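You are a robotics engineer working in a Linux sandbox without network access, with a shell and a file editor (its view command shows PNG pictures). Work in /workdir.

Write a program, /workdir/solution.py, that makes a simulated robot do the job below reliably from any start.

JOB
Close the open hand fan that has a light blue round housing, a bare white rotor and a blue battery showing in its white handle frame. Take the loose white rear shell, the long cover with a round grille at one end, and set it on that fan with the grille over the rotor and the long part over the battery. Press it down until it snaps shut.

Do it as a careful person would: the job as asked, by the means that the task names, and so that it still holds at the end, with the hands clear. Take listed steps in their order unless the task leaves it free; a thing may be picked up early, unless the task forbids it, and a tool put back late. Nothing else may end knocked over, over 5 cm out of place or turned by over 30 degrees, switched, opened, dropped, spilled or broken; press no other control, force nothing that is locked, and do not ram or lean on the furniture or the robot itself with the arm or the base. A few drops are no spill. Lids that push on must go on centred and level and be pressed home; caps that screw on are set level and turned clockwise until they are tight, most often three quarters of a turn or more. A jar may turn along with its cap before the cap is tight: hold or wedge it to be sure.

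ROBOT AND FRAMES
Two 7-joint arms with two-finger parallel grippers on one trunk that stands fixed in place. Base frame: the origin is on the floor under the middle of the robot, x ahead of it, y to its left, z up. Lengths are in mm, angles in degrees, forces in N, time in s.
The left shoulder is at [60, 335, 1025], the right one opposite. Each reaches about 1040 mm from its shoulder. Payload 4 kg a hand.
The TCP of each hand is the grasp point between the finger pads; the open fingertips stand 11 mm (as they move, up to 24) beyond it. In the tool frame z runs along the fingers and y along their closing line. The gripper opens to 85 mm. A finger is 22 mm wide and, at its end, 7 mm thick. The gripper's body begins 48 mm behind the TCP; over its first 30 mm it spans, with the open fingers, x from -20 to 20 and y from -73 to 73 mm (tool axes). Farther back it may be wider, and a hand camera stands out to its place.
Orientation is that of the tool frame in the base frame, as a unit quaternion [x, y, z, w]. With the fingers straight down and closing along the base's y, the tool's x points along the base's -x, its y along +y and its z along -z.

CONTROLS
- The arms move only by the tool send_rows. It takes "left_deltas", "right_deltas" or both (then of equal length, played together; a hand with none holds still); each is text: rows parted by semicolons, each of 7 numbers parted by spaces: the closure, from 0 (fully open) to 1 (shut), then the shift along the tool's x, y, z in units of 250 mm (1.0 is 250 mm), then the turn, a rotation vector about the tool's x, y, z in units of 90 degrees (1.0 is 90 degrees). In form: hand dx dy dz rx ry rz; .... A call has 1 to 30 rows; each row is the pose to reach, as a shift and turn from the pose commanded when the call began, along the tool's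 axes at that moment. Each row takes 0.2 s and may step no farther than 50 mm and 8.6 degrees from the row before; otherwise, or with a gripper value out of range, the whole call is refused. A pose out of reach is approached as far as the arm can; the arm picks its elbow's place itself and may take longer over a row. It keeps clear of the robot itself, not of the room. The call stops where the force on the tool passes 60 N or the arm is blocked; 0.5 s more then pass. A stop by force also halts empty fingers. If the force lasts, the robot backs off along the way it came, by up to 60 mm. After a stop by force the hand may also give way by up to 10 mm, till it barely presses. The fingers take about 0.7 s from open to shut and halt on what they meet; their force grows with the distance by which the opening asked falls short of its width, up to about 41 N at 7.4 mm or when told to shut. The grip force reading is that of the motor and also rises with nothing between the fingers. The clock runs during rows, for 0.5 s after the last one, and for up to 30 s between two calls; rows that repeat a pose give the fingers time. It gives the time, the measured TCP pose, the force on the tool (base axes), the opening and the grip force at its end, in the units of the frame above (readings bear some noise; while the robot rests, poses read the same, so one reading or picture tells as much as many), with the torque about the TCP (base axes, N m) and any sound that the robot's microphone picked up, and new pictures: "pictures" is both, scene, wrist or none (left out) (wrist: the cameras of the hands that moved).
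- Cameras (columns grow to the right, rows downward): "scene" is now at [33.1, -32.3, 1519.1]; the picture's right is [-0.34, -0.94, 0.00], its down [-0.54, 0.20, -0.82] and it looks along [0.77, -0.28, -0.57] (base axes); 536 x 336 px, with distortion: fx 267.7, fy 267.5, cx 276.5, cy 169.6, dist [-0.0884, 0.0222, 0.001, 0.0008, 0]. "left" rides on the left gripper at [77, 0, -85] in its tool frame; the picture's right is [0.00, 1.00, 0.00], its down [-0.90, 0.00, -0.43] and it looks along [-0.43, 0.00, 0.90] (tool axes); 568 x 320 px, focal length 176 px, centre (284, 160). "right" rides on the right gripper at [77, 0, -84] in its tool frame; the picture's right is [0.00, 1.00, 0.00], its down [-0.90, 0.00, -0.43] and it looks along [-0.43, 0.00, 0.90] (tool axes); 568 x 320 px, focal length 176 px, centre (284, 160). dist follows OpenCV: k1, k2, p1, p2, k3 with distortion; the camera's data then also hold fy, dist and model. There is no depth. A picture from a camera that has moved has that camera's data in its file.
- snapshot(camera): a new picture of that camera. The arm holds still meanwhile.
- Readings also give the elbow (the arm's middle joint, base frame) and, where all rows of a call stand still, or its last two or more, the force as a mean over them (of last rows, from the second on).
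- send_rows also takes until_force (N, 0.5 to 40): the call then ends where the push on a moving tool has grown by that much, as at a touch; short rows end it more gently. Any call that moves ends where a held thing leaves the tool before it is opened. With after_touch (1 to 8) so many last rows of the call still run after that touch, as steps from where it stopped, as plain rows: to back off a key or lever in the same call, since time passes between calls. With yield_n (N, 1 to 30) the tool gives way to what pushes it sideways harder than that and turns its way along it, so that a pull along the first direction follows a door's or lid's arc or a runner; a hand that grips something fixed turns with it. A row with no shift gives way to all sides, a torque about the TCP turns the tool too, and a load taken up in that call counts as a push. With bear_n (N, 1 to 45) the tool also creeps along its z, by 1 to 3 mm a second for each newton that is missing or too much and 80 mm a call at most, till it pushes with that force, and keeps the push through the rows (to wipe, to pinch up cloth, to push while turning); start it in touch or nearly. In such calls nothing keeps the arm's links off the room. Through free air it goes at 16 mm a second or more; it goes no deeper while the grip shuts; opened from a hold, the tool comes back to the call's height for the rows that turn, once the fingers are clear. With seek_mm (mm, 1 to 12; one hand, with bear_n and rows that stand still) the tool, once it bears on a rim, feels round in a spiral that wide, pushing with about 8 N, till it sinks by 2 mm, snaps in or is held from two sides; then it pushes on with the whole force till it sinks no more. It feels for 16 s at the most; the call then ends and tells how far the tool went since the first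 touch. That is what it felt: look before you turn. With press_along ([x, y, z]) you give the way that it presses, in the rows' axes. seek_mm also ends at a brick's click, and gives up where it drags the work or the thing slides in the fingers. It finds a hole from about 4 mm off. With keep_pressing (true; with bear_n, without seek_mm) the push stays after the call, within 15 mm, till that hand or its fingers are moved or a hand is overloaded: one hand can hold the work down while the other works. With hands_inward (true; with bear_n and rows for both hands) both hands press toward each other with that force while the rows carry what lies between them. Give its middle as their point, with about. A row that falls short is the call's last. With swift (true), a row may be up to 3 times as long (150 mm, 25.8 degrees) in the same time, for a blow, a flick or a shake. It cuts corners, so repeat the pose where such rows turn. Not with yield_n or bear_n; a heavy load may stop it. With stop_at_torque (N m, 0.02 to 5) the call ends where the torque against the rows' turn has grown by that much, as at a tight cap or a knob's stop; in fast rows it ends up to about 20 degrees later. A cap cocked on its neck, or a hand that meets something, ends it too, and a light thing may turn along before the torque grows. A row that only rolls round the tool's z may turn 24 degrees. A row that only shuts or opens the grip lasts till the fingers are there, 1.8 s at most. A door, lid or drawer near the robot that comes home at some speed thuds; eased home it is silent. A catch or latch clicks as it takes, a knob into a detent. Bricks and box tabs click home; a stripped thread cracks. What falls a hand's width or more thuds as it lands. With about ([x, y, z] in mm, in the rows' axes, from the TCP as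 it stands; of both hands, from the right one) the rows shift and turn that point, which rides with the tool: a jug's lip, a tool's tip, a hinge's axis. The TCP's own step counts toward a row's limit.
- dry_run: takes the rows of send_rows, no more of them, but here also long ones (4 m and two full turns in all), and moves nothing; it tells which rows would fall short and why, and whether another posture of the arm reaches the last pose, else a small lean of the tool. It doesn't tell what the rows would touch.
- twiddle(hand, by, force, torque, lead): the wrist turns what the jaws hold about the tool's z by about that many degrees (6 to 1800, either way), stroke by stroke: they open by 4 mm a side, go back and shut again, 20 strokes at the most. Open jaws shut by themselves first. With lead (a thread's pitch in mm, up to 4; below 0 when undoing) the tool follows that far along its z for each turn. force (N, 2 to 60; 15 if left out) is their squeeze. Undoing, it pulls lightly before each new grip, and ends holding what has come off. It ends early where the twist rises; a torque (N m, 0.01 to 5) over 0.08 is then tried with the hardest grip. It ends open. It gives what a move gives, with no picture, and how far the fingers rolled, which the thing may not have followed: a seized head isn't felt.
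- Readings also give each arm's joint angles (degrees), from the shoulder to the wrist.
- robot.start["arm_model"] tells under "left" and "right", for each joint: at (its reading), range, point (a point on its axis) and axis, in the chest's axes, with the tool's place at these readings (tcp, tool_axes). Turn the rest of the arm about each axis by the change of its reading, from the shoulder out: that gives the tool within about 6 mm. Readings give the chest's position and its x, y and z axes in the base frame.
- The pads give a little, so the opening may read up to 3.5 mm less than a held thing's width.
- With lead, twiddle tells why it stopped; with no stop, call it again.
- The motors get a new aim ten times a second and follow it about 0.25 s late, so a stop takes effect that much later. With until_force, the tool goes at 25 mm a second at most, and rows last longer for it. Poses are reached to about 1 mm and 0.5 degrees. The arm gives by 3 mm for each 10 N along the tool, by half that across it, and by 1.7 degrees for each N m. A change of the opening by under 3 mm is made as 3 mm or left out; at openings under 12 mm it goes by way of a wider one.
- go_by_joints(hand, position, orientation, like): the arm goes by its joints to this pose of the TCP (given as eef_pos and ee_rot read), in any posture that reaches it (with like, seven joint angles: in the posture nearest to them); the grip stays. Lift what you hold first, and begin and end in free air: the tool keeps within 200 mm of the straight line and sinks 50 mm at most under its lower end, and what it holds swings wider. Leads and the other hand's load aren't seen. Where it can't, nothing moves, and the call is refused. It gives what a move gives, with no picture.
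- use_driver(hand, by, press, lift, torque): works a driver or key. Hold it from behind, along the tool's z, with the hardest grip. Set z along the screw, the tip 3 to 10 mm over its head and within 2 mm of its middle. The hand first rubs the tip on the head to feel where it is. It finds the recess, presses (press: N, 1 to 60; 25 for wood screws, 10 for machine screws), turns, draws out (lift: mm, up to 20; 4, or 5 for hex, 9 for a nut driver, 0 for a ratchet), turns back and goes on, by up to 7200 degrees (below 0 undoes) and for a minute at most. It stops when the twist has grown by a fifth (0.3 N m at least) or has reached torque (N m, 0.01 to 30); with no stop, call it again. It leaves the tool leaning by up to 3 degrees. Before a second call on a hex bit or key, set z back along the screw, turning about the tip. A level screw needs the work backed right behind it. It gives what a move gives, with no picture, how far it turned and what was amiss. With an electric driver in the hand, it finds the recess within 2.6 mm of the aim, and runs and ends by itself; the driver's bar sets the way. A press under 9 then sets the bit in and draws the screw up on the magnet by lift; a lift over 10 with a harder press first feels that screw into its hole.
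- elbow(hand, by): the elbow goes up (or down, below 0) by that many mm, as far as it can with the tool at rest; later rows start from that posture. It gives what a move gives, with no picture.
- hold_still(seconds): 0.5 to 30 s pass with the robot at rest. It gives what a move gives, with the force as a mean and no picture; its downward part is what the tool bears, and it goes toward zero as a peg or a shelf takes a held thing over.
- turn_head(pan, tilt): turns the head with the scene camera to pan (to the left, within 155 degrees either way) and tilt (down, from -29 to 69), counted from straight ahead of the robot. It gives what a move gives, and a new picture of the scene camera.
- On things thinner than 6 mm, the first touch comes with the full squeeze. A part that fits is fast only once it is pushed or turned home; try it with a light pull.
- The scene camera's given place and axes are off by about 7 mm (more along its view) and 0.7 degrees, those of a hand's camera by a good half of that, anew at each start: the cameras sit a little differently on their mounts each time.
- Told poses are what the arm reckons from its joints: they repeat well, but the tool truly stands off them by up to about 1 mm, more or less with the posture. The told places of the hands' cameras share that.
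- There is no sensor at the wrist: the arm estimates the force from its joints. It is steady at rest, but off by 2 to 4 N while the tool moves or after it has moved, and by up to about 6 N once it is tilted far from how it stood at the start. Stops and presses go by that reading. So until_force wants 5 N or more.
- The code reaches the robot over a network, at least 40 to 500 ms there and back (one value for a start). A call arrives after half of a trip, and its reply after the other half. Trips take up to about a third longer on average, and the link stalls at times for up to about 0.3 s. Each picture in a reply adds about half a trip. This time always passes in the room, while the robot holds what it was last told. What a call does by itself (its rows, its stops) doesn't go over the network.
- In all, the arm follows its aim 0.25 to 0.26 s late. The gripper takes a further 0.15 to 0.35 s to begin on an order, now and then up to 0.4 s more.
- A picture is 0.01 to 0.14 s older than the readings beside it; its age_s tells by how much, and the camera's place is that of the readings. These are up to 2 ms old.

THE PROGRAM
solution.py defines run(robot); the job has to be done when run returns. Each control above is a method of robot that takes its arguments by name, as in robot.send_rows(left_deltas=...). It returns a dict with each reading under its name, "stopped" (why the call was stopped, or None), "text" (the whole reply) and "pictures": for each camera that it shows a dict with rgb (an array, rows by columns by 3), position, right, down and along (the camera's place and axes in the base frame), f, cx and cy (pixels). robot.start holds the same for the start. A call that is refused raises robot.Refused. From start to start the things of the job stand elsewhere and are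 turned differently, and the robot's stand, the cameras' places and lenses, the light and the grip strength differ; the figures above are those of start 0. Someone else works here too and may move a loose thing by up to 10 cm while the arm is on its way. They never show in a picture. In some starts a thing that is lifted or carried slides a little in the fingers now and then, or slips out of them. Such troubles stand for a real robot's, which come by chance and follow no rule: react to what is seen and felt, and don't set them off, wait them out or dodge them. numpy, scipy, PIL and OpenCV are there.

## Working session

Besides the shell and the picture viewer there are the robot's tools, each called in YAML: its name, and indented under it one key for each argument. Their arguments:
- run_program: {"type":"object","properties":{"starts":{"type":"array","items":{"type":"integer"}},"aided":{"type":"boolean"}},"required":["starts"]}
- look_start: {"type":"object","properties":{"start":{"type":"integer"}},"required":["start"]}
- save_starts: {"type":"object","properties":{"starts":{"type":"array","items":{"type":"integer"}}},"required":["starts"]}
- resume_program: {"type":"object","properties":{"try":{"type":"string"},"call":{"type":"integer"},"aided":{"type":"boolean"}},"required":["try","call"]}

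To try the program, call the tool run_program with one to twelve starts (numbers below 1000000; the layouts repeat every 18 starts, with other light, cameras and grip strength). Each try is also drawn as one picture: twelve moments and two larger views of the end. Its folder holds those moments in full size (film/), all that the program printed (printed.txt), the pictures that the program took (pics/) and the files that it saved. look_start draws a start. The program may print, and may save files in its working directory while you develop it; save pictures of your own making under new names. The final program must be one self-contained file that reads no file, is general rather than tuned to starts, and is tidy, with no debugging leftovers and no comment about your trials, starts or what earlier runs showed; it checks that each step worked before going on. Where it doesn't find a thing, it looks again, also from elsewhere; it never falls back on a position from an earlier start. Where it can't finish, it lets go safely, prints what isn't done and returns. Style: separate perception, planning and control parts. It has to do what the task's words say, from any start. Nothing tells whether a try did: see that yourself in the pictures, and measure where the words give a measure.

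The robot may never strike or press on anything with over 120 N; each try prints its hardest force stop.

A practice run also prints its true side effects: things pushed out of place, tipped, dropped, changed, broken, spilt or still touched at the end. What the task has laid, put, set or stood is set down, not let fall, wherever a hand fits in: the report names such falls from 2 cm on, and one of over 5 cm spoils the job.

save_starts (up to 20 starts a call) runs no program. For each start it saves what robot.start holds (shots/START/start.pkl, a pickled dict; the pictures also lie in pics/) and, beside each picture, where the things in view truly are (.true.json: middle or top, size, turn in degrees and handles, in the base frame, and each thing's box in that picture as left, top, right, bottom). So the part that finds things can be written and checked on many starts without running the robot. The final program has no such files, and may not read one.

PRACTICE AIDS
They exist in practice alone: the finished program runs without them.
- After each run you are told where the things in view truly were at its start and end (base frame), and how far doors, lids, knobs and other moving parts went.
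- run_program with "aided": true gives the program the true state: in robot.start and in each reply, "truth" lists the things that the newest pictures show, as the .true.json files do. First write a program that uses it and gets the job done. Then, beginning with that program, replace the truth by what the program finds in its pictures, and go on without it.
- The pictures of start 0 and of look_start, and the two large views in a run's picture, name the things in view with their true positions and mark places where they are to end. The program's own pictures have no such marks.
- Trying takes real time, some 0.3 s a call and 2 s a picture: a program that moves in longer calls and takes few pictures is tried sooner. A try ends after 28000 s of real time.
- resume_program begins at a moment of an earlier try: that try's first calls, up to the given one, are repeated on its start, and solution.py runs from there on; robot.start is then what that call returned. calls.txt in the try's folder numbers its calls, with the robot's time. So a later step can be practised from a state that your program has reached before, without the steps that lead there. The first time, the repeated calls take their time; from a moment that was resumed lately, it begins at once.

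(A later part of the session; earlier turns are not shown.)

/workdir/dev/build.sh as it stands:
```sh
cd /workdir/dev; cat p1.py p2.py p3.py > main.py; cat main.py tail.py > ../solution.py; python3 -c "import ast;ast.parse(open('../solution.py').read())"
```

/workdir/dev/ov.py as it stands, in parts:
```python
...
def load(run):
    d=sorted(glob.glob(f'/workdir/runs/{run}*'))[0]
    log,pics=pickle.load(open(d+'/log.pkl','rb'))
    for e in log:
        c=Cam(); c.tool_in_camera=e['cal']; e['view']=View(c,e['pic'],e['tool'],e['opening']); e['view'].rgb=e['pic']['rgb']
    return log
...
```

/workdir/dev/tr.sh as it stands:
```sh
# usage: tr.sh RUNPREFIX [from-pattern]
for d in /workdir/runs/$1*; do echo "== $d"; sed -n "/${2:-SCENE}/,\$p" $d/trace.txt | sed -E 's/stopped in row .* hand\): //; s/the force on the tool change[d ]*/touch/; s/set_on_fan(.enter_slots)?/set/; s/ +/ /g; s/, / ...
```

run_program:
  starts: [100,101,102,103,104,105,106,107,108,109,110,111]

```text
start 100: the program ran to its end; ended at 80 s after 49 calls; force stops 0; side effects: none; picture: runs/036_start100/film.png
truly, at the start (base frame, mm): handle frame middle [786.0, -72.0, 781.0], turned -88.0 degrees; packed fan box middle [727.0, -255.0, 799.0], turned -90.0 degrees; battery cell middle [751.0, -73.0, 777.0], turned -88.0 degrees; box lid middle [727.0, -411.0, 881.0], turned to 100.0 degrees (shut 0.0, open 170.0); empty fan box middle [727.0, -365.0, 799.0], turned -90.0 degrees; rear shell middle [733.0, 120.0, 779.0], turned -90.0 degrees; fan rotor middle [836.0, -70.0, 796.0], turned to 0.0 degrees (shut 0.0, open 360.0); open hand fan middle [838.0, -70.0, 776.0], turned -88.0 degrees; driver lever middle [831.0, 303.0, 802.0], turned to -0.0 degrees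 (shut 0.0, open 7.0); electric screwdriver middle [822.0, 300.0, 778.0], turned -71.0 degrees; rubber stamp middle [887.0, -235.0, 798.0], turned -90.0 degrees
truly, at the end (base frame, mm): handle frame middle [790.0, -71.0, 781.0], turned -89.0 degrees; rear shell middle [790.0, -71.0, 793.0], turned -89.0 degrees; fan rotor middle [840.0, -70.0, 796.0], turned to 0.0 degrees (shut 0.0, open 360.0); battery cell middle [755.0, -72.0, 777.0], turned -89.0 degrees; open hand fan middle [842.0, -70.0, 776.0], turned -89.0 degrees; packed fan box middle [727.0, -255.0, 799.0], turned -90.0 degrees; charger switch middle [969.0, -112.0, 787.0], turned to -0.0 degrees (shut 0.0, open 20.0); rubber stamp middle [887.0, -235.0, 798.0], turned -90.0 degrees; cell charger middle [995.0, -90.0, 780.0], turned -90.0 degrees; cell charger cord middle [1066.0, -50.0, 769.0]; second left small parts cabinet drawer middle [1075.0, -235.0, 935.0], slid to 0.0 (shut 0.0, open 125.0); empty fan box middle [727.0, -365.0, 799.0], turned -90.0 degrees; top left small parts cabinet drawer middle [1075.0, -235.0, 1008.0], slid to 0.0 (shut 0.0, open 125.0); third left small parts cabinet drawer middle [1075.0, -235.0, 862.0], slid to 0.0 (shut 0.0, open 125.0); cell charger plug middle [1112.0, -10.0, 830.0], turned -90.0 degrees; box lid middle [727.0, -411.0, 881.0], turned to 100.0 degrees (shut 0.0, open 170.0)
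truly, parts that move: box lid turns from 0 (shut) to 170 (open) degrees: 100 at the start, 100 to 100 on the way, 100 at the end; fan rotor turns from 0 (shut) to 360 (open) degrees: 0 at the start, 0 to 0 on the way, 0 at the end; driver lever turns from 0 (shut) to 7 (open) degrees: -0 at the start, -0 to -0 on the way, -0 at the end; charger switch turns from 0 (shut) to 20 (open) degrees: -0 at the start, -0 to -0 on the way, -0 at the end; top left small parts cabinet drawer slides from 0 (shut) to 125 (open) mm: 0 at the start, 0 to 0 on the way, 0 at the end; second left small parts cabinet drawer slides from 0 (shut) to 125 (open) mm: 0 at the start, 0 to 0 on the way, 0 at the end; third left small parts cabinet drawer slides from 0 (shut) to 125 (open) mm: 0 at the start, 0 to 0 on the way, 0 at the end; bottom left small parts cabinet drawer slides from 0 (shut) to 125 (open) mm: 0 at the start, 0 to 0 on the way, 0 at the end
The shell has snapped shut on the fan.

start 101: the program ran to its end; ended at 108 s after 68 calls; force stops 0; side effects: none; picture: runs/036_start101/film.png
truly, at the start (base frame, mm): handle frame middle [786.0, -122.0, 781.0], turned -88.0 degrees; box lid middle [775.0, -431.0, 881.0], turned to 100.0 degrees (shut 0.0, open 170.0); packed fan box middle [775.0, -275.0, 799.0], turned -90.0 degrees; battery cell middle [751.0, -123.0, 777.0], turned -88.0 degrees; empty fan box middle [775.0, -385.0, 799.0], turned -90.0 degrees
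truly, at the end (base frame, mm): handle frame middle [788.0, -122.0, 781.0], turned -89.0 degrees; rear shell middle [788.0, -123.0, 793.0], turned -89.0 degrees; fan rotor middle [838.0, -122.0, 796.0], turned to 1.4 degrees (shut 0.0, open 360.0); battery cell middle [753.0, -123.0, 777.0], turned -89.0 degrees; open hand fan middle [840.0, -122.0, 776.0], turned -89.0 degrees; packed fan box middle [775.0, -275.0, 799.0], turned -90.0 degrees; charger switch middle [969.0, -162.0, 787.0], turned to -0.0 degrees (shut 0.0, open 20.0); rubber stamp middle [935.0, -255.0, 798.0], turned -90.0 degrees; cell charger middle [995.0, -140.0, 780.0], turned -90.0 degrees; empty fan box middle [775.0, -385.0, 799.0], turned -90.0 degrees; box lid middle [775.0, -431.0, 881.0], turned to 100.0 degrees (shut 0.0, open 170.0); cell charger cord middle [1066.0, -100.0, 769.0]; second left small parts cabinet drawer middle [1075.0, -285.0, 935.0], slid to 0.0 (shut 0.0, open 125.0); top left small parts cabinet drawer middle [1075.0, -285.0, 1008.0], slid to 0.0 (shut 0.0, open 125.0); third left small parts cabinet drawer middle [1075.0, -285.0, 862.0], slid to 0.0 (shut 0.0, open 125.0); cell charger plug middle [1112.0, -60.0, 830.0], turned -90.0 degrees
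truly, parts that move: box lid turns from 0 (shut) to 170 (open) degrees: 100 at the start, 100 to 100 on the way, 100 at the end; driver lever turns from 0 (shut) to 7 (open) degrees: -0 at the start, -0 to -0 on the way, -0 at the end; fan rotor turns from 0 (shut) to 360 (open) degrees: 0 at the start, 0 to 1.4 on the way, 1.4 at the end; charger switch turns from 0 (shut) to 20 (open) degrees: -0 at the start, -0 to -0 on the way, -0 at the end; top left small parts cabinet drawer slides from 0 (shut) to 125 (open) mm: 0 at the start, 0 to 0 on the way, 0 at the end; second left small parts cabinet drawer slides from 0 (shut) to 125 (open) mm: 0 at the start, 0 to 0 on the way, 0 at the end; third left small parts cabinet drawer slides from 0 (shut) to 125 (open) mm: 0 at the start, 0 to 0 on the way, 0 at the end; bottom left small parts cabinet drawer slides from 0 (shut) to 125 (open) mm: 0 at the start, 0 to 0 on the way, 0 at the end
The shell has snapped shut on the fan.

start 102: the program ran to its end; ended at 84 s after 48 calls; force stops 0; side effects: none; picture: runs/036_start102/film.png
truly, at the start (base frame, mm): handle frame middle [736.0, -122.0, 781.0], turned -88.0 degrees; packed fan box middle [682.0, -305.0, 799.0], turned -90.0 degrees; box lid middle [682.0, -461.0, 881.0], turned to 100.0 degrees (shut 0.0, open 170.0); empty fan box middle [682.0, -415.0, 799.0], turned -90.0 degrees; battery cell middle [701.0, -123.0, 777.0], turned -88.0 degrees; fan rotor middle [786.0, -120.0, 796.0], turned to 0.0 degrees (shut 0.0, open 360.0); open hand fan middle [788.0, -120.0, 776.0], turned -88.0 degrees; rubber stamp middle [842.0, -285.0, 798.0], turned -90.0 degrees; rear shell middle [683.0, 70.0, 779.0], turned -90.0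 degrees; wiping cloth middle [691.0, -563.0, 763.0], its own corners [[613.0, -489.0, 767.0], [619.0, -636.0, 763.0], [766.0, -634.0, 764.0], [760.0, -486.0, 763.0]], 100% lying open; driver lever middle [781.0, 253.0, 802.0], turned to -0.0 degrees (shut 0.0, open 7.0)
truly, at the end (base frame, mm): handle frame middle [739.0, -122.0, 781.0], turned -88.0 degrees; rear shell middle [739.0, -122.0, 793.0], turned -88.0 degrees; fan rotor middle [789.0, -120.0, 796.0], turned to 0.0 degrees (shut 0.0, open 360.0); battery cell middle [704.0, -123.0, 777.0], turned -88.0 degrees; open hand fan middle [792.0, -120.0, 776.0], turned -88.0 degrees; packed fan box middle [682.0, -305.0, 799.0], turned -90.0 degrees; charger switch middle [919.0, -162.0, 787.0], turned to -0.0 degrees (shut 0.0, open 20.0); rubber stamp middle [842.0, -285.0, 798.0], turned -90.0 degrees; cell charger middle [945.0, -140.0, 780.0], turned -90.0 degrees; second left small parts cabinet drawer middle [1025.0, -285.0, 935.0], slid to 0.0 (shut 0.0, open 125.0); cell charger cord middle [1016.0, -100.0, 769.0]; empty fan box middle [682.0, -415.0, 799.0], turned -90.0 degrees; top left small parts cabinet drawer middle [1025.0, -285.0, 1008.0], slid to 0.0 (shut 0.0, open 125.0); third left small parts cabinet drawer middle [1025.0, -285.0, 862.0], slid to 0.0 (shut 0.0, open 125.0); cell charger plug middle [1062.0, -60.0, 830.0], turned -90.0 degrees; box lid middle [682.0, -461.0, 881.0], turned to 100.0 degrees (shut 0.0, open 170.0)
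truly, parts that move: box lid turns from 0 (shut) to 170 (open) degrees: 100 at the start, 100 to 100 on the way, 100 at the end; fan rotor turns from 0 (shut) to 360 (open) degrees: 0 at the start, 0 to 0 on the way, 0 at the end; driver lever turns from 0 (shut) to 7 (open) degrees: -0 at the start, -0 to -0 on the way, -0 at the end; charger switch turns from 0 (shut) to 20 (open) degrees: -0 at the start, -0 to -0 on the way, -0 at the end; top left small parts cabinet drawer slides from 0 (shut) to 125 (open) mm: 0 at the start, 0 to 0 on the way, 0 at the end; second left small parts cabinet drawer slides from 0 (shut) to 125 (open) mm: 0 at the start, 0 to 0 on the way, 0 at the end; third left small parts cabinet drawer slides from 0 (shut) to 125 (open) mm: 0 at the start, 0 to 0 on the way, 0 at the end; bottom left small parts cabinet drawer slides from 0 (shut) to 125 (open) mm: 0 at the start, 0 to 0 on the way, 0 at the end
The shell has snapped shut on the fan.

start 103: the program ran to its end; ended at 94 s after 50 calls; force stops 0; side effects: none; picture: runs/036_start103/film.png
truly, at the start (base frame, mm): handle frame middle [786.0, -72.0, 781.0], turned -88.0 degrees; packed fan box middle [775.0, -202.0, 799.0], turned -90.0 degrees; box lid middle [775.0, -358.0, 881.0], turned to 100.0 degrees (shut 0.0, open 170.0); battery cell middle [751.0, -73.0, 777.0], turned -88.0 degrees; empty fan box middle [775.0, -312.0, 799.0], turned -90.0 degrees; rear shell middle [733.0, 120.0, 779.0], turned -90.0 degrees; fan rotor middle [836.0, -70.0, 796.0], turned to 0.0 degrees (shut 0.0, open 360.0); open hand fan middle [838.0, -70.0, 776.0], turned -88.0 degrees; driver lever middle [831.0, 303.0, 802.0], turned to -0.0 degrees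 (shut 0.0, open 7.0); electric screwdriver middle [822.0, 300.0, 778.0], turned -71.0 degrees
truly, at the end (base frame, mm): handle frame middle [790.0, -73.0, 781.0], turned -88.0 degrees; rear shell middle [790.0, -73.0, 793.0], turned -88.0 degrees; open hand fan middle [843.0, -71.0, 776.0], turned -88.0 degrees; packed fan box middle [775.0, -202.0, 799.0], turned -90.0 degrees; rubber stamp middle [935.0, -182.0, 798.0], turned -90.0 degrees; charger switch middle [969.0, -112.0, 787.0], turned to -0.0 degrees (shut 0.0, open 20.0); cell charger middle [995.0, -90.0, 780.0], turned -90.0 degrees; empty fan box middle [775.0, -312.0, 799.0], turned -90.0 degrees; box lid middle [775.0, -358.0, 881.0], turned to 100.0 degrees (shut 0.0, open 170.0); cell charger cord middle [1066.0, -50.0, 769.0]; second left small parts cabinet drawer middle [1075.0, -234.0, 935.0], slid to 0.0 (shut 0.0, open 125.0); top left small parts cabinet drawer middle [1075.0, -234.0, 1008.0], slid to 0.0 (shut 0.0, open 125.0); third left small parts cabinet drawer middle [1075.0, -234.0, 862.0], slid to 0.0 (shut 0.0, open 125.0); cell charger plug middle [1112.0, -10.0, 830.0], turned -90.0 degrees; bottom left small parts cabinet drawer middle [1075.0, -234.0, 789.0], slid to 0.0 (shut 0.0, open 125.0); air speed tester middle [1053.0, 142.0, 778.0], turned -90.0 degrees
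truly, parts that move: box lid turns from 0 (shut) to 170 (open) degrees: 100 at the start, 100 to 100 on the way, 100 at the end; fan rotor turns from 0 (shut) to 360 (open) degrees: 0 at the start, -0.6 to 0 on the way, -0.6 at the end; driver lever turns from 0 (shut) to 7 (open) degrees: -0 at the start, -0 to -0 on the way, -0 at the end; top left small parts cabinet drawer slides from 0 (shut) to 125 (open) mm: 0 at the start, 0 to 0 on the way, 0 at the end; second left small parts cabinet drawer slides from 0 (shut) to 125 (open) mm: 0 at the start, 0 to 0 on the way, 0 at the end; third left small parts cabinet drawer slides from 0 (shut) to 125 (open) mm: 0 at the start, 0 to 0 on the way, 0 at the end; charger switch turns from 0 (shut) to 20 (open) degrees: -0 at the start, -0 to -0 on the way, -0 at the end; direction slide slides from 0 (shut) to 6 (open) mm: 0 at the start, 0 to 0 on the way, 0 at the end
The shell has snapped shut on the fan.

start 104: the program ran to its end; ended at 89 s after 49 calls; force stops 0; side effects: none; picture: runs/036_start104/film.png
truly, at the start (base frame, mm): handle frame middle [786.0, -22.0, 781.0], turned -88.0 degrees; packed fan box middle [742.0, -205.0, 799.0], turned -90.0 degrees; box lid middle [742.0, -361.0, 881.0], turned to 100.0 degrees (shut 0.0, open 170.0); empty fan box middle [742.0, -315.0, 799.0], turned -90.0 degrees; battery cell middle [751.0, -23.0, 777.0], turned -88.0 degrees; rear shell middle [733.0, 170.0, 779.0], turned -90.0 degrees; fan rotor middle [836.0, -20.0, 796.0], turned to 0.0 degrees (shut 0.0, open 360.0); open hand fan middle [838.0, -20.0, 776.0], turned -88.0 degrees; driver lever middle [831.0, 353.0, 802.0], turned to -0.0 degrees (shut 0.0, open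 7.0); rubber stamp middle [902.0, -185.0, 798.0], turned -90.0 degrees; electric screwdriver middle [822.0, 350.0, 778.0], turned -71.0 degrees; wiping cloth middle [741.0, -463.0, 763.0], its own corners [[663.0, -389.0, 767.0], [669.0, -536.0, 763.0], [816.0, -534.0, 764.0], [810.0, -386.0, 763.0]], 100% lying open
truly, at the end (base frame, mm): handle frame middle [790.0, -23.0, 781.0], turned -87.0 degrees; rear shell middle [790.0, -23.0, 793.0], turned -88.0 degrees; open hand fan middle [842.0, -21.0, 776.0], turned -87.0 degrees; packed fan box middle [742.0, -205.0, 799.0], turned -90.0 degrees; charger switch middle [969.0, -62.0, 787.0], turned to -0.0 degrees (shut 0.0, open 20.0); rubber stamp middle [902.0, -185.0, 798.0], turned -90.0 degrees; cell charger middle [995.0, -40.0, 780.0], turned -90.0 degrees; box lid middle [742.0, -361.0, 881.0], turned to 100.0 degrees (shut 0.0, open 170.0); empty fan box middle [742.0, -315.0, 799.0], turned -90.0 degrees; cell charger cord middle [1066.0, 0.0, 769.0]; second left small parts cabinet drawer middle [1075.0, -185.0, 935.0], slid to 0.0 (shut 0.0, open 125.0); top left small parts cabinet drawer middle [1075.0, -185.0, 1008.0], slid to 0.0 (shut 0.0, open 125.0); third left small parts cabinet drawer middle [1075.0, -185.0, 862.0], slid to 0.0 (shut 0.0, open 125.0); cell charger plug middle [1112.0, 40.0, 830.0], turned -90.0 degrees; bottom left small parts cabinet drawer middle [1075.0, -185.0, 789.0], slid to 0.0 (shut 0.0, open 125.0); air speed tester middle [1054.0, 192.0, 778.0], turned -90.0 degrees
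truly, parts that move: box lid turns from 0 (shut) to 170 (open) degrees: 100 at the start, 100 to 100 on the way, 100 at the end; fan rotor turns from 0 (shut) to 360 (open) degrees: 0 at the start, -0.2 to 0 on the way, -0.2 at the end; driver lever turns from 0 (shut) to 7 (open) degrees: -0 at the start, -0 to -0 on the way, -0 at the end; top left small parts cabinet drawer slides from 0 (shut) to 125 (open) mm: 0 at the start, 0 to 0 on the way, 0 at the end; second left small parts cabinet drawer slides from 0 (shut) to 125 (open) mm: 0 at the start, 0 to 0 on the way, 0 at the end; top second small parts cabinet drawer slides from 0 (shut) to 125 (open) mm: 0 at the start, 0 to 0 on the way, 0 at the end; third left small parts cabinet drawer slides from 0 (shut) to 125 (open) mm: 0 at the start, 0 to 0 on the way, 0 at the end; second second small parts cabinet drawer slides from 0 (shut) to 125 (open) mm: 0 at the start, 0 to 0 on the way, 0 at the end
The shell has snapped shut on the fan.

start 105: the program ran to its end; ended at 76 s after 48 calls; force stops 0; side effects: none; picture: runs/036_start105/film.png
truly, at the start (base frame, mm): handle frame middle [786.0, -72.0, 781.0], turned -88.0 degrees; box lid middle [775.0, -374.0, 881.0], turned to 100.0 degrees (shut 0.0, open 170.0); driver lever middle [831.0, 303.0, 802.0], turned to -0.0 degrees (shut 0.0, open 7.0); rear shell middle [733.0, 120.0, 779.0], turned -90.0 degrees; electric screwdriver middle [822.0, 300.0, 778.0], turned -71.0 degrees; packed fan box middle [775.0, -218.0, 799.0], turned -90.0 degrees; empty fan box middle [775.0, -328.0, 799.0], turned -90.0 degrees; battery cell middle [751.0, -73.0, 777.0], turned -88.0 degrees; fan rotor middle [836.0, -70.0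, 796.0], turned to 0.0 degrees (shut 0.0, open 360.0); wiping cloth middle [741.0, -513.0, 763.0], its own corners [[663.0, -439.0, 767.0], [669.0, -586.0, 763.0], [816.0, -584.0, 764.0], [810.0, -436.0, 763.0]], 100% lying open
truly, at the end (base frame, mm): handle frame middle [789.0, -73.0, 781.0], turned -88.0 degrees; rear shell middle [788.0, -73.0, 793.0], turned -88.0 degrees; fan rotor middle [838.0, -71.0, 796.0], turned to -0.1 degrees (shut 0.0, open 360.0); battery cell middle [754.0, -74.0, 777.0], turned -88.0 degrees; open hand fan middle [841.0, -71.0, 776.0], turned -88.0 degrees; packed fan box middle [775.0, -218.0, 799.0], turned -90.0 degrees; charger switch middle [969.0, -112.0, 787.0], turned to -0.0 degrees (shut 0.0, open 20.0); rubber stamp middle [935.0, -198.0, 798.0], turned -90.0 degrees; cell charger middle [995.0, -90.0, 780.0], turned -90.0 degrees; empty fan box middle [775.0, -328.0, 799.0], turned -90.0 degrees; box lid middle [775.0, -374.0, 881.0], turned to 100.0 degrees (shut 0.0, open 170.0); cell charger cord middle [1066.0, -50.0, 769.0]; second left small parts cabinet drawer middle [1075.0, -235.0, 935.0], slid to 0.0 (shut 0.0, open 125.0); top left small parts cabinet drawer middle [1075.0, -235.0, 1008.0], slid to 0.0 (shut 0.0, open 125.0); third left small parts cabinet drawer middle [1075.0, -235.0, 862.0], slid to 0.0 (shut 0.0, open 125.0); cell charger plug middle [1112.0, -10.0, 830.0], turned -90.0 degrees
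truly, parts that move: box lid turns from 0 (shut) to 170 (open) degrees: 100 at the start, 100 to 100 on the way, 100 at the end; driver lever turns from 0 (shut) to 7 (open) degrees: -0 at the start, -0 to -0 on the way, -0 at the end; fan rotor turns from 0 (shut) to 360 (open) degrees: 0 at the start, -0.1 to 0 on the way, -0.1 at the end; top left small parts cabinet drawer slides from 0 (shut) to 125 (open) mm: 0 at the start, 0 to 0 on the way, 0 at the end; second left small parts cabinet drawer slides from 0 (shut) to 125 (open) mm: 0 at the start, 0 to 0 on the way, 0 at the end; third left small parts cabinet drawer slides from 0 (shut) to 125 (open) mm: 0 at the start, 0 to 0 on the way, 0 at the end; top second small parts cabinet drawer slides from 0 (shut) to 125 (open) mm: 0 at the start, 0 to 0 on the way, 0 at the end; charger switch turns from 0 (shut) to 20 (open) degrees: -0 at the start, -0 to -0 on the way, -0 at the end
The shell has snapped shut on the fan.

start 106: the program ran to its end; ended at 75 s after 48 calls; force stops 0; side effects: none; picture: runs/036_start106/film.png
truly, at the start (base frame, mm): handle frame middle [786.0, -72.0, 781.0], turned -88.0 degrees; packed fan box middle [724.0, -255.0, 799.0], turned -90.0 degrees; box lid middle [724.0, -411.0, 881.0], turned to 100.0 degrees (shut 0.0, open 170.0); empty fan box middle [724.0, -365.0, 799.0], turned -90.0 degrees; battery cell middle [751.0, -73.0, 777.0], turned -88.0 degrees; rear shell middle [733.0, 120.0, 779.0], turned -90.0 degrees; driver lever middle [831.0, 303.0, 802.0], turned to -0.0 degrees (shut 0.0, open 7.0); electric screwdriver middle [822.0, 300.0, 778.0], turned -71.0 degrees; fan rotor middle [836.0, -70.0, 796.0], turned to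 0.0 degrees (shut 0.0, open 360.0); open hand fan middle [838.0, -70.0, 776.0], turned -88.0 degrees
truly, at the end (base frame, mm): handle frame middle [789.0, -73.0, 781.0], turned -88.0 degrees; rear shell middle [788.0, -73.0, 793.0], turned -88.0 degrees; fan rotor middle [838.0, -71.0, 796.0], turned to -0.2 degrees (shut 0.0, open 360.0); battery cell middle [754.0, -75.0, 777.0], turned -88.0 degrees; open hand fan middle [841.0, -71.0, 776.0], turned -88.0 degrees; packed fan box middle [724.0, -255.0, 799.0], turned -90.0 degrees; charger switch middle [969.0, -112.0, 787.0], turned to -0.0 degrees (shut 0.0, open 20.0); rubber stamp middle [884.0, -235.0, 798.0], turned -90.0 degrees; cell charger middle [995.0, -90.0, 780.0], turned -90.0 degrees; second left small parts cabinet drawer middle [1075.0, -235.0, 935.0], slid to 0.0 (shut 0.0, open 125.0); cell charger cord middle [1066.0, -50.0, 769.0]; empty fan box middle [724.0, -365.0, 799.0], turned -90.0 degrees; top left small parts cabinet drawer middle [1075.0, -235.0, 1008.0], slid to 0.0 (shut 0.0, open 125.0); third left small parts cabinet drawer middle [1075.0, -235.0, 862.0], slid to 0.0 (shut 0.0, open 125.0); cell charger plug middle [1112.0, -10.0, 830.0], turned -90.0 degrees; box lid middle [724.0, -411.0, 881.0], turned to 100.0 degrees (shut 0.0, open 170.0)
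truly, parts that move: box lid turns from 0 (shut) to 170 (open) degrees: 100 at the start, 100 to 100 on the way, 100 at the end; driver lever turns from 0 (shut) to 7 (open) degrees: -0 at the start, -0 to -0 on the way, -0 at the end; fan rotor turns from 0 (shut) to 360 (open) degrees: 0 at the start, -0.2 to 0 on the way, -0.2 at the end; charger switch turns from 0 (shut) to 20 (open) degrees: -0 at the start, -0 to -0 on the way, -0 at the end; top left small parts cabinet drawer slides from 0 (shut) to 125 (open) mm: 0 at the start, 0 to 0 on the way, 0 at the end; second left small parts cabinet drawer slides from 0 (shut) to 125 (open) mm: 0 at the start, 0 to 0 on the way, 0 at the end; third left small parts cabinet drawer slides from 0 (shut) to 125 (open) mm: 0 at the start, 0 to 0 on the way, 0 at the end; bottom left small parts cabinet drawer slides from 0 (shut) to 125 (open) mm: 0 at the start, 0 to 0 on the way, 0 at the end
The shell has snapped shut on the fan.

start 107: the program ran to its end; ended at 81 s after 49 calls; force stops 0; side effects: none; picture: runs/036_start107/film.png
truly, at the start (base frame, mm): handle frame middle [786.0, -72.0, 781.0], turned -88.0 degrees; packed fan box middle [724.0, -255.0, 799.0], turned -90.0 degrees; battery cell middle [751.0, -73.0, 777.0], turned -88.0 degrees; box lid middle [724.0, -411.0, 881.0], turned to 100.0 degrees (shut 0.0, open 170.0); rear shell middle [733.0, 120.0, 779.0], turned -90.0 degrees
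truly, at the end (base frame, mm): handle frame middle [790.0, -71.0, 781.0], turned -89.0 degrees; rear shell middle [790.0, -71.0, 793.0], turned -89.0 degrees; fan rotor middle [840.0, -70.0, 796.0], turned to -0.0 degrees (shut 0.0, open 360.0); battery cell middle [755.0, -72.0, 777.0], turned -89.0 degrees; open hand fan middle [842.0, -70.0, 776.0], turned -89.0 degrees; packed fan box middle [724.0, -255.0, 799.0], turned -90.0 degrees; charger switch middle [969.0, -112.0, 787.0], turned to -0.0 degrees (shut 0.0, open 20.0); rubber stamp middle [884.0, -235.0, 798.0], turned -90.0 degrees; cell charger middle [995.0, -90.0, 780.0], turned -90.0 degrees; cell charger cord middle [1066.0, -50.0, 769.0]; second left small parts cabinet drawer middle [1075.0, -235.0, 935.0], slid to 0.0 (shut 0.0, open 125.0); empty fan box middle [724.0, -365.0, 799.0], turned -90.0 degrees; top left small parts cabinet drawer middle [1075.0, -235.0, 1008.0], slid to 0.0 (shut 0.0, open 125.0); third left small parts cabinet drawer middle [1075.0, -235.0, 862.0], slid to 0.0 (shut 0.0, open 125.0); cell charger plug middle [1112.0, -10.0, 830.0], turned -90.0 degrees; box lid middle [724.0, -411.0, 881.0], turned to 100.0 degrees (shut 0.0, open 170.0)
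truly, parts that move: box lid turns from 0 (shut) to 170 (open) degrees: 100 at the start, 100 to 100 on the way, 100 at the end; fan rotor turns from 0 (shut) to 360 (open) degrees: 0 at the start, 0 to 0 on the way, -0 at the end; charger switch turns from 0 (shut) to 20 (open) degrees: -0 at the start, -0 to -0 on the way, -0 at the end; top left small parts cabinet drawer slides from 0 (shut) to 125 (open) mm: 0 at the start, 0 to 0 on the way, 0 at the end; second left small parts cabinet drawer slides from 0 (shut) to 125 (open) mm: 0 at the start, 0 to 0 on the way, 0 at the end; third left small parts cabinet drawer slides from 0 (shut) to 125 (open) mm: 0 at the start, 0 to 0 on the way, 0 at the end; driver lever turns from 0 (shut) to 7 (open) degrees: -0 at the start, -0 to -0 on the way, -0 at the end; bottom left small parts cabinet drawer slides from 0 (shut) to 125 (open) mm: 0 at the start, 0 to 0 on the way, 0 at the end
The shell has snapped shut on the fan.

start 108: the program ran to its end; ended at 77 s after 48 calls; force stops 0; side effects: none; picture: runs/036_start108/film.png
truly, at the start (base frame, mm): handle frame middle [786.0, -122.0, 781.0], turned -88.0 degrees; rear shell middle [733.0, 70.0, 779.0], turned -90.0 degrees; driver lever middle [831.0, 253.0, 802.0], turned to -0.0 degrees (shut 0.0, open 7.0); electric screwdriver middle [822.0, 250.0, 778.0], turned -71.0 degrees; battery cell middle [751.0, -123.0, 777.0], turned -88.0 degrees; packed fan box middle [813.0, -305.0, 799.0], turned -90.0 degrees; box lid middle [813.0, -461.0, 881.0], turned to 100.0 degrees (shut 0.0, open 170.0); empty fan box middle [813.0, -415.0, 799.0], turned -90.0 degrees; fan rotor middle [836.0, -120.0, 796.0], turned to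 0.0 degrees (shut 0.0, open 360.0)
truly, at the end (base frame, mm): handle frame middle [789.0, -121.0, 781.0], turned -89.0 degrees; rear shell middle [789.0, -121.0, 793.0], turned -89.0 degrees; fan rotor middle [839.0, -120.0, 796.0], turned to 0.1 degrees (shut 0.0, open 360.0); battery cell middle [754.0, -122.0, 777.0], turned -89.0 degrees; open hand fan middle [841.0, -120.0, 776.0], turned -89.0 degrees; packed fan box middle [813.0, -305.0, 799.0], turned -90.0 degrees; charger switch middle [969.0, -162.0, 787.0], turned to -0.0 degrees (shut 0.0, open 20.0); cell charger middle [995.0, -140.0, 780.0], turned -90.0 degrees; rubber stamp middle [973.0, -285.0, 798.0], turned -90.0 degrees; empty fan box middle [813.0, -415.0, 799.0], turned -90.0 degrees; second left small parts cabinet drawer middle [1075.0, -285.0, 935.0], slid to 0.0 (shut 0.0, open 125.0); cell charger cord middle [1066.0, -100.0, 769.0]; top left small parts cabinet drawer middle [1075.0, -285.0, 1008.0], slid to 0.0 (shut 0.0, open 125.0); third left small parts cabinet drawer middle [1075.0, -285.0, 862.0], slid to 0.0 (shut 0.0, open 125.0); cell charger plug middle [1112.0, -60.0, 830.0], turned -90.0 degrees; box lid middle [813.0, -461.0, 881.0], turned to 100.0 degrees (shut 0.0, open 170.0)
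truly, parts that move: driver lever turns from 0 (shut) to 7 (open) degrees: -0 at the start, -0 to -0 on the way, -0 at the end; box lid turns from 0 (shut) to 170 (open) degrees: 100 at the start, 100 to 100 on the way, 100 at the end; fan rotor turns from 0 (shut) to 360 (open) degrees: 0 at the start, 0 to 0.1 on the way, 0.1 at the end; charger switch turns from 0 (shut) to 20 (open) degrees: -0 at the start, -0 to -0 on the way, -0 at the end; top left small parts cabinet drawer slides from 0 (shut) to 125 (open) mm: 0 at the start, 0 to 0 on the way, 0 at the end; second left small parts cabinet drawer slides from 0 (shut) to 125 (open) mm: 0 at the start, 0 to 0 on the way, 0 at the end; third left small parts cabinet drawer slides from 0 (shut) to 125 (open) mm: 0 at the start, 0 to 0 on the way, 0 at the end; bottom left small parts cabinet drawer slides from 0 (shut) to 125 (open) mm: 0 at the start, 0 to 0 on the way, 0 at the end
The shell has snapped shut on the fan.

start 109: the program ran to its end; ended at 75 s after 48 calls; force stops 0; side effects: none; picture: runs/036_start109/film.png
truly, at the start (base frame, mm): handle frame middle [786.0, -72.0, 781.0], turned -88.0 degrees; rear shell middle [733.0, 120.0, 779.0], turned -90.0 degrees; driver lever middle [831.0, 303.0, 802.0], turned to -0.0 degrees (shut 0.0, open 7.0); electric screwdriver middle [822.0, 300.0, 778.0], turned -71.0 degrees; battery cell middle [751.0, -73.0, 777.0], turned -88.0 degrees; packed fan box middle [775.0, -208.0, 799.0], turned -90.0 degrees; box lid middle [775.0, -364.0, 881.0], turned to 100.0 degrees (shut 0.0, open 170.0)
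truly, at the end (base frame, mm): handle frame middle [788.0, -71.0, 781.0], turned -88.0 degrees; rear shell middle [788.0, -71.0, 793.0], turned -88.0 degrees; fan rotor middle [838.0, -70.0, 796.0], turned to 0.6 degrees (shut 0.0, open 360.0); battery cell middle [754.0, -72.0, 777.0], turned -88.0 degrees; open hand fan middle [841.0, -70.0, 776.0], turned -88.0 degrees; packed fan box middle [775.0, -208.0, 799.0], turned -90.0 degrees; charger switch middle [969.0, -112.0, 787.0], turned to -0.0 degrees (shut 0.0, open 20.0); rubber stamp middle [935.0, -188.0, 798.0], turned -90.0 degrees; cell charger middle [995.0, -90.0, 780.0], turned -90.0 degrees; empty fan box middle [775.0, -318.0, 799.0], turned -90.0 degrees; box lid middle [775.0, -364.0, 881.0], turned to 100.0 degrees (shut 0.0, open 170.0); second left small parts cabinet drawer middle [1075.0, -235.0, 935.0], slid to 0.0 (shut 0.0, open 125.0); cell charger cord middle [1066.0, -50.0, 769.0]; top left small parts cabinet drawer middle [1075.0, -235.0, 1008.0], slid to 0.0 (shut 0.0, open 125.0); third left small parts cabinet drawer middle [1075.0, -235.0, 862.0], slid to 0.0 (shut 0.0, open 125.0); cell charger plug middle [1112.0, -10.0, 830.0], turned -90.0 degrees
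truly, parts that move: driver lever turns from 0 (shut) to 7 (open) degrees: -0 at the start, -0 to -0 on the way, -0 at the end; box lid turns from 0 (shut) to 170 (open) degrees: 100 at the start, 100 to 100 on the way, 100 at the end; fan rotor turns from 0 (shut) to 360 (open) degrees: 0 at the start, 0 to 0.7 on the way, 0.6 at the end; charger switch turns from 0 (shut) to 20 (open) degrees: -0 at the start, -0 to -0 on the way, -0 at the end; top left small parts cabinet drawer slides from 0 (shut) to 125 (open) mm: 0 at the start, 0 to 0 on the way, 0 at the end; second left small parts cabinet drawer slides from 0 (shut) to 125 (open) mm: 0 at the start, 0 to 0 on the way, 0 at the end; third left small parts cabinet drawer slides from 0 (shut) to 125 (open) mm: 0 at the start, 0 to 0 on the way, 0 at the end; fan button slides from 0 (shut) to 1 (open) mm: -0 at the start, -0 to -0 on the way, -0 at the end
The shell has snapped shut on the fan.

start 110: the program ran to its end; ended at 83 s after 48 calls; force stops 0; side effects: none; picture: runs/036_start110/film.png
truly, at the start (base frame, mm): handle frame middle [786.0, -72.0, 781.0], turned -88.0 degrees; battery cell middle [751.0, -73.0, 777.0], turned -88.0 degrees; packed fan box middle [810.0, -255.0, 799.0], turned -90.0 degrees; fan rotor middle [836.0, -70.0, 796.0], turned to 0.0 degrees (shut 0.0, open 360.0); box lid middle [810.0, -411.0, 881.0], turned to 100.0 degrees (shut 0.0, open 170.0); open hand fan middle [838.0, -70.0, 776.0], turned -88.0 degrees; empty fan box middle [810.0, -365.0, 799.0], turned -90.0 degrees; rear shell middle [733.0, 120.0, 779.0], turned -90.0 degrees
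truly, at the end (base frame, mm): handle frame middle [789.0, -71.0, 781.0], turned -89.0 degrees; rear shell middle [789.0, -71.0, 793.0], turned -89.0 degrees; fan rotor middle [839.0, -70.0, 796.0], turned to 0.9 degrees (shut 0.0, open 360.0); battery cell middle [754.0, -72.0, 777.0], turned -89.0 degrees; open hand fan middle [841.0, -70.0, 776.0], turned -89.0 degrees; packed fan box middle [810.0, -255.0, 799.0], turned -90.0 degrees; charger switch middle [969.0, -112.0, 787.0], turned to -0.0 degrees (shut 0.0, open 20.0); cell charger middle [995.0, -90.0, 780.0], turned -90.0 degrees; rubber stamp middle [970.0, -235.0, 798.0], turned -90.0 degrees; cell charger cord middle [1066.0, -50.0, 769.0]; empty fan box middle [810.0, -365.0, 799.0], turned -90.0 degrees; second left small parts cabinet drawer middle [1075.0, -235.0, 935.0], slid to 0.0 (shut 0.0, open 125.0); top left small parts cabinet drawer middle [1075.0, -235.0, 1008.0], slid to 0.0 (shut 0.0, open 125.0); third left small parts cabinet drawer middle [1075.0, -235.0, 862.0], slid to 0.0 (shut 0.0, open 125.0); cell charger plug middle [1112.0, -10.0, 830.0], turned -90.0 degrees; box lid middle [810.0, -411.0, 881.0], turned to 100.0 degrees (shut 0.0, open 170.0)
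truly, parts that move: fan rotor turns from 0 (shut) to 360 (open) degrees: 0 at the start, 0 to 1 on the way, 0.9 at the end; box lid turns from 0 (shut) to 170 (open) degrees: 100 at the start, 100 to 100 on the way, 100 at the end; charger switch turns from 0 (shut) to 20 (open) degrees: -0 at the start, -0 to -0 on the way, -0 at the end; top left small parts cabinet drawer slides from 0 (shut) to 125 (open) mm: 0 at the start, 0 to 0 on the way, 0 at the end; second left small parts cabinet drawer slides from 0 (shut) to 125 (open) mm: 0 at the start, 0 to 0 on the way, 0 at the end; third left small parts cabinet drawer slides from 0 (shut) to 125 (open) mm: 0 at the start, 0 to 0 on the way, 0 at the end; driver lever turns from 0 (shut) to 7 (open) degrees: -0 at the start, -0 to -0 on the way, -0 at the end; bottom left small parts cabinet drawer slides from 0 (shut) to 125 (open) mm: 0 at the start, 0 to 0 on the way, 0 at the end
The shell has snapped shut on the fan.

start 111: the program ran to its end; ended at 85 s after 49 calls; force stops 0; side effects: none; picture: runs/036_start111/film.png
truly, at the start (base frame, mm): handle frame middle [786.0, -22.0, 781.0], turned -88.0 degrees; rear shell middle [733.0, 170.0, 779.0], turned -90.0 degrees; box lid middle [746.0, -361.0, 881.0], turned to 100.0 degrees (shut 0.0, open 170.0); packed fan box middle [746.0, -205.0, 799.0], turned -90.0 degrees; driver lever middle [831.0, 353.0, 802.0], turned to -0.0 degrees (shut 0.0, open 7.0); empty fan box middle [746.0, -315.0, 799.0], turned -90.0 degrees; electric screwdriver middle [822.0, 350.0, 778.0], turned -71.0 degrees
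truly, at the end (base frame, mm): handle frame middle [789.0, -24.0, 781.0], turned -88.0 degrees; rear shell middle [789.0, -25.0, 793.0], turned -88.0 degrees; open hand fan middle [842.0, -23.0, 776.0], turned -88.0 degrees; packed fan box middle [746.0, -205.0, 799.0], turned -90.0 degrees; charger switch middle [969.0, -62.0, 787.0], turned to -0.0 degrees (shut 0.0, open 20.0); rubber stamp middle [906.0, -185.0, 798.0], turned -90.0 degrees; cell charger middle [995.0, -40.0, 780.0], turned -90.0 degrees; box lid middle [746.0, -361.0, 881.0], turned to 100.0 degrees (shut 0.0, open 170.0); empty fan box middle [746.0, -315.0, 799.0], turned -90.0 degrees; cell charger cord middle [1066.0, 0.0, 769.0]; second left small parts cabinet drawer middle [1075.0, -185.0, 935.0], slid to 0.0 (shut 0.0, open 125.0); top left small parts cabinet drawer middle [1075.0, -185.0, 1008.0], slid to 0.0 (shut 0.0, open 125.0); third left small parts cabinet drawer middle [1075.0, -185.0, 862.0], slid to 0.0 (shut 0.0, open 125.0); cell charger plug middle [1112.0, 40.0, 830.0], turned -90.0 degrees; bottom left small parts cabinet drawer middle [1075.0, -185.0, 789.0], slid to 0.0 (shut 0.0, open 125.0); air speed tester middle [1054.0, 192.0, 778.0], turned -90.0 degrees
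truly, parts that move: box lid turns from 0 (shut) to 170 (open) degrees: 100 at the start, 100 to 100 on the way, 100 at the end; driver lever turns from 0 (shut) to 7 (open) degrees: -0 at the start, -0 to -0 on the way, -0 at the end; fan rotor turns from 0 (shut) to 360 (open) degrees: 0 at the start, -0.1 to 0 on the way, -0.1 at the end; top left small parts cabinet drawer slides from 0 (shut) to 125 (open) mm: 0 at the start, 0 to 0 on the way, 0 at the end; second left small parts cabinet drawer slides from 0 (shut) to 125 (open) mm: 0 at the start, 0 to 0 on the way, 0 at the end; top second small parts cabinet drawer slides from 0 (shut) to 125 (open) mm: 0 at the start, 0 to 0 on the way, 0 at the end; third left small parts cabinet drawer slides from 0 (shut) to 125 (open) mm: 0 at the start, 0 to 0 on the way, 0 at the end; second second small parts cabinet drawer slides from 0 (shut) to 125 (open) mm: 0 at the start, 0 to 0 on the way, 0 at the end
The shell has snapped shut on the fan.
```

```bash
cd /workdir; sed -n 18,60p runs/036_start101/calls.txt | tr '\n' ';'; cp solution.py dev/cand036.py; sh dev/build.sh
```

```text
18 24.4 s send_rows;19 26.4 s send_rows;20 26.5 s snapshot;21 29.6 s send_rows;22 29.7 s snapshot;23 31.1 s send_rows;24 31.2 s snapshot;25 33.0 s send_rows;26 33.1 s snapshot;27 34.3 s send_rows;28 40.2 s send_rows;29 40.3 s snapshot;30 43.8 s send_rows;31 44.9 s send_rows;32 45.0 s snapshot;33 46.3 s send_rows;34 46.4 s snapshot;35 48.4 s send_rows;36 48.5 s snapshot;37 49.7 s send_rows;38 55.6 s send_rows;39 55.7 s snapshot;40 57.6 s send_rows;41 58.6 s send_rows;42 58.7 s snapshot;43 60.1 s send_rows;44 60.3 s snapshot;45 62.1 s send_rows;46 62.2 s snapshot;47 63.5 s send_rows;48 69.3 s send_rows;49 69.4 s snapshot;50 73.1 s send_rows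;51 74.9 s send_rows;52 76.7 s send_rows;53 76.8 s snapshot;54 78.5 s send_rows;55 78.7 s snapshot;56 82.7 s send_rows;57 84.5 s send_rows;58 86.3 s send_rows;59 88.2 s send_rows;60 89.6 s send_rows;
```

run_program:
  starts: [101]
  aided: true

```text
start 101: the program ran to its end; ended at 77 s after 48 calls; force stops 0; side effects: none; picture: runs/037_start101/film.png
truly, at the start (base frame, mm): handle frame middle [786.0, -122.0, 781.0], turned -88.0 degrees; box lid middle [775.0, -431.0, 881.0], turned to 100.0 degrees (shut 0.0, open 170.0); packed fan box middle [775.0, -275.0, 799.0], turned -90.0 degrees; battery cell middle [751.0, -123.0, 777.0], turned -88.0 degrees; empty fan box middle [775.0, -385.0, 799.0], turned -90.0 degrees
truly, at the end (base frame, mm): handle frame middle [789.0, -121.0, 781.0], turned -88.0 degrees; rear shell middle [788.0, -121.0, 793.0], turned -88.0 degrees; fan rotor middle [838.0, -119.0, 796.0], turned to 1.0 degrees (shut 0.0, open 360.0); battery cell middle [754.0, -122.0, 777.0], turned -88.0 degrees; open hand fan middle [841.0, -119.0, 776.0], turned -88.0 degrees; packed fan box middle [775.0, -275.0, 799.0], turned -90.0 degrees; charger switch middle [969.0, -162.0, 787.0], turned to -0.0 degrees (shut 0.0, open 20.0); rubber stamp middle [935.0, -255.0, 798.0], turned -90.0 degrees; cell charger middle [995.0, -140.0, 780.0], turned -90.0 degrees; empty fan box middle [775.0, -385.0, 799.0], turned -90.0 degrees; box lid middle [775.0, -431.0, 881.0], turned to 100.0 degrees (shut 0.0, open 170.0); cell charger cord middle [1066.0, -100.0, 769.0]; second left small parts cabinet drawer middle [1075.0, -285.0, 935.0], slid to 0.0 (shut 0.0, open 125.0); top left small parts cabinet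 drawer middle [1075.0, -285.0, 1008.0], slid to 0.0 (shut 0.0, open 125.0); third left small parts cabinet drawer middle [1075.0, -285.0, 862.0], slid to 0.0 (shut 0.0, open 125.0); cell charger plug middle [1112.0, -60.0, 830.0], turned -90.0 degrees
truly, parts that move: box lid turns from 0 (shut) to 170 (open) degrees: 100 at the start, 100 to 100 on the way, 100 at the end; driver lever turns from 0 (shut) to 7 (open) degrees: -0 at the start, -0 to -0 on the way, -0 at the end; fan rotor turns from 0 (shut) to 360 (open) degrees: 0 at the start, 0 to 1.2 on the way, 1 at the end; charger switch turns from 0 (shut) to 20 (open) degrees: -0 at the start, -0 to -0 on the way, -0 at the end; top left small parts cabinet drawer slides from 0 (shut) to 125 (open) mm: 0 at the start, 0 to 0 on the way, 0 at the end; second left small parts cabinet drawer slides from 0 (shut) to 125 (open) mm: 0 at the start, 0 to 0 on the way, 0 at the end; third left small parts cabinet drawer slides from 0 (shut) to 125 (open) mm: 0 at the start, 0 to 0 on the way, 0 at the end; bottom left small parts cabinet drawer slides from 0 (shut) to 125 (open) mm: 0 at the start, 0 to 0 on the way, 0 at the end
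The shell has snapped shut on the fan.
```

```bash
cd /workdir; ls runs/036_start101/pics | tr '\n' ' '; sh dev/tr.sh 037 2>/dev/null | sed -n 1,60p | cut -c1-200 | sed -n 12,42p; cat runs/036_start101/pics/$(ls runs/036_start101/pics | grep json | tail -1)
```

```text
000_left.json 000_left.png 000_right.json 000_right.png 000_scene.json 000_scene.png 003_left.json 003_left.png 004_right.json 004_right.png 009_right.json 009_right.png 011_right.json 011_right.png 015_right.json 015_right.png 017_right.json 017_right.png 020_right.json 020_right.png 023_right.json 023_right.png 026_right.json 026_right.png 028_right.json 028_right.png 030_right.json 030_right.png 034_right.json 034_right.png 037_right.json 037_right.png 040_right.json 040_right.png 042_right.json 042_right.png 046_right.json 046_right.png 049_right.json 049_right.png 051_right.json 051_right.png 054_right.json 054_right.png 058_right.json 058_right.png 063_right.json 063_right.png 065_right.json 065_right.png  24.2 pick r [-49.1 189.3 -6.2 -0.1 0.8 -2.1] F [-1.3 -0.3 -0.1] o 55.5 13.5 frame[786,-122,781]2/7 shell[733,70,779]0/6
 26.2 pick r [-42. 189.6 49.5 0.1 0.9 -2.1] F [-1.1 -0.5 -1.6] o 55.5 13.0 frame[786,-122,781]2/7 shell[733,70,835]0/6
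FIT pick shell [782.8 71.4 830.5 -0.4 -6.3 0.6] 0.87 [-0.4 0.7 -1.4 0.2 0.2 -0.3]
 29.4 set.hover r [-0.3 -0.4 42.5 0.1 -0.1 -0.1] F [-0.5 1.1 -2.1] o 55.5 12.9 frame[786,-122,781]2/7 shell[782,-121,834]2/7
FIT set.hover shell [ 831.8 -117.8 830.6 1.8 -7.5 -0.1] 0.81 [-0.1 -0.2 0. -0.1 -0. -0.1]
FIT set.hover fan [ 837.6 -117.6 788.5 1.7 -7.5 -0. ] 0.91 [-0. -0.5 0. -0. -0. -0.3]
 30.8 set.hover r [ 0.2 -0.2 29. -0. -0.1 0.1] F [-0.9 -0.2 0.7] o 58.9 22.1 frame[786,-122,781]2/7 shell[784,-121,821]2/7
FIT set.hover shell [ 833.7 -118. 817.8 2. -7.7 0. ] 0.78 [-0.3 -0.1 0.5 0.1 -0.2 0.2]
FIT set.hover fan [ 837.9 -117.8 788.5 1.7 -7.5 -0. ] 0.93 [ 0.3 -0.2 -0. 0. -0. -0. ]
 32.5 set r [-0.1 3.3 20.4 -4.3 0.2 0. ] F [-0.6 0.1 -0.5] o 59.7 32.8 frame[786,-122,781]2/7 shell[785,-117,812]2/8
FIT set shell [ 835. -114.6 808.8 1.8 -7.3 -4.4] 0.82 [ 0.1 -0. 0.1 -0. -0.1 0.1]
 33.9 set r [ 0.4 2.9 20.6 -3.7 -0.3 -0.1] F [-1.5 1.5 -0.8] o 59.7 33.5 frame[786,-122,781]2/7 shell[785,-117,812]1/9
 39.7 set r [-0.3 -0.7 8.1 0.1 -0. -0.2] F [-1.9 0.7 -0.8] o 59.7 33.0 frame[787,-122,781]1/7 shell[786,-121,800]2/7
FIT set shell [ 836.2 -118.8 796.5 1.6 -7.2 -0.1] 0.79 [-0.3 -0.1 0.1 -0.1 0.4 -0. ]
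 42.1 set r [-1.6 -1.3 4.6 0.1 0.1 -0.2] F [ 0.6 -0.2 0.8] o 59.7 33.3 frame[787,-122,781]2/7 shell[786,-122,796]2/7
 43.8 set r [ 824.4 -122.3 814.7] F [-1.7 0.9 -2.9] o 75.2 0.0 frame[786,-122,781]3/7 shell[785,-122,793]2/7
 45.6 set r [ 824.5 -122.5 860.8] F [-0.9 0.8 -0.6] o 75.2 0.1 frame[786,-122,781]3/7 shell[785,-122,793]2/7
 47.7 square_up r [ 738.7 -120.9 856.8] F [-0.9 -0.7 -0.5] o 60.4 0.0 frame[786,-122,781]3/7 shell[785,-122,793]2/7
FIT square_up covered fan [ 836.7 -117.6 788.2 2.7 -7.2 0.3] 0.9 [-1.2 0.3 -0.1 0.5 0.3 0.9]
 51.5 square_up r [ 737.1 -121.5 791.5] F [-1.5 -0.3 -1.6] o 60.4 0.1 frame[786,-122,781]3/7 shell[785,-122,793]2/7
 53.5 square_up r [ 737. -122.1 791.8] F [-1. -2.6 1.7] o 33.8 18.9 frame[786,-121,781]2/7 shell[786,-121,793]2/7
 55.4 square_up r [ 737.3 -122. 791. ] F [-1.5 0.2 -0.3] o 55.1 0.1 frame[786,-122,781]2/7 shell[786,-121,793]2/7
 57.2 square_up r [ 737.3 -121.9 836.7] F [-1.2 0.3 -1.5] o 55.1 0.1 frame[786,-122,781]2/7 shell[786,-121,793]2/7
 59.0 press r [ 773.4 -120.3 841.3] F [-1.9 -0.9 -1.5] o 0.0 26.5 frame[786,-122,781]2/7 shell[786,-121,793]2/7
 60.6 press r [ 773.3 -120.8 825.8] F [-0.3 -0.3 0.6] o 0.0 26.3 frame[786,-122,781]2/7 shell[786,-121,793]2/7
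 65.0 press r [ 787. -120.2 827.5] F [-1.6 -0.6 -2.8] o 0.0 26.4 frame[787,-121,782]2/4 shell[789,-121,795]2/4
 66.3 press r [ 783.5 -120.5 827.3] F [-1.2 0.5 -0.7] o 0.0 26.4 frame[786,-121,781]2/7 shell[787,-121,793]2/7
 68.2 press r [ 783.5 -120.6 821.2] F [-2. -0.8 1.4] o 0.0 23.0 touchframe[786,-121,780]2/7 shell[786,-121,793]2/7
 70.5 press r [ 784.5 -119.6 820.5] F [-5.6 -1.5 13. ] o 0.0 22.7 frame[787,-121,780]2/7 shell[788,-120,793]2/7
 72.7 press r [ 785. -119.8 820.6] F [-6.6 -2.4 15.7] o 0.0 23.0 snap frame[788,-120,780]2/7 shell[788,-120,793]2/7
 74.9 withdraw r [ 785.5 -120.1 943.6] F [-1.5 -0.6 -0.7] o 0.0 26.4 frame[789,-121,781]2/7 shell[788,-121,793]2/7
{"position": [629.9, -121.9, 897.5], "right": [0.0015, 1.0, 0.0053], "down": [0.6038, -0.0051, 0.7971], "along": [0.7971, 0.0021, -0.6037], "f": 176.2, "cx": 284.0, "cy": 160.0, "age_s": 0.085}
```

```bash
cd /workdir/runs/036_start101/pics; python3 - <<'EOF'
import cv2,numpy as np,json
ims=[]
for n in ('028','030','040','042','051','054'):
    im=cv2.imread(f'{n}_right.png')[60:280,150:420]
    im=cv2.resize(im,None,fx=2.4,fy=2.4,interpolation=cv2.INTER_CUBIC); cv2.putText(im,n,(5,20),0,.7,(0,255,255),2); ims.append(im)
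    print(n,json.load(open(f'{n}_right.json'))['position'])
cv2.imwrite('/workdir/dev/a.png',np.vstack([np.hstack(ims[0::2]),np.hstack(ims[1::2])]))
EOF
```

```text
028 [726.3, -167.3, 884.2]
030 [725.7, -158.1, 878.1]
040 [723.5, -165.8, 883.6]
042 [723.3, -156.8, 876.2]
051 [727.1, -159.3, 891.2]
054 [729.5, -151.9, 885.0]
```

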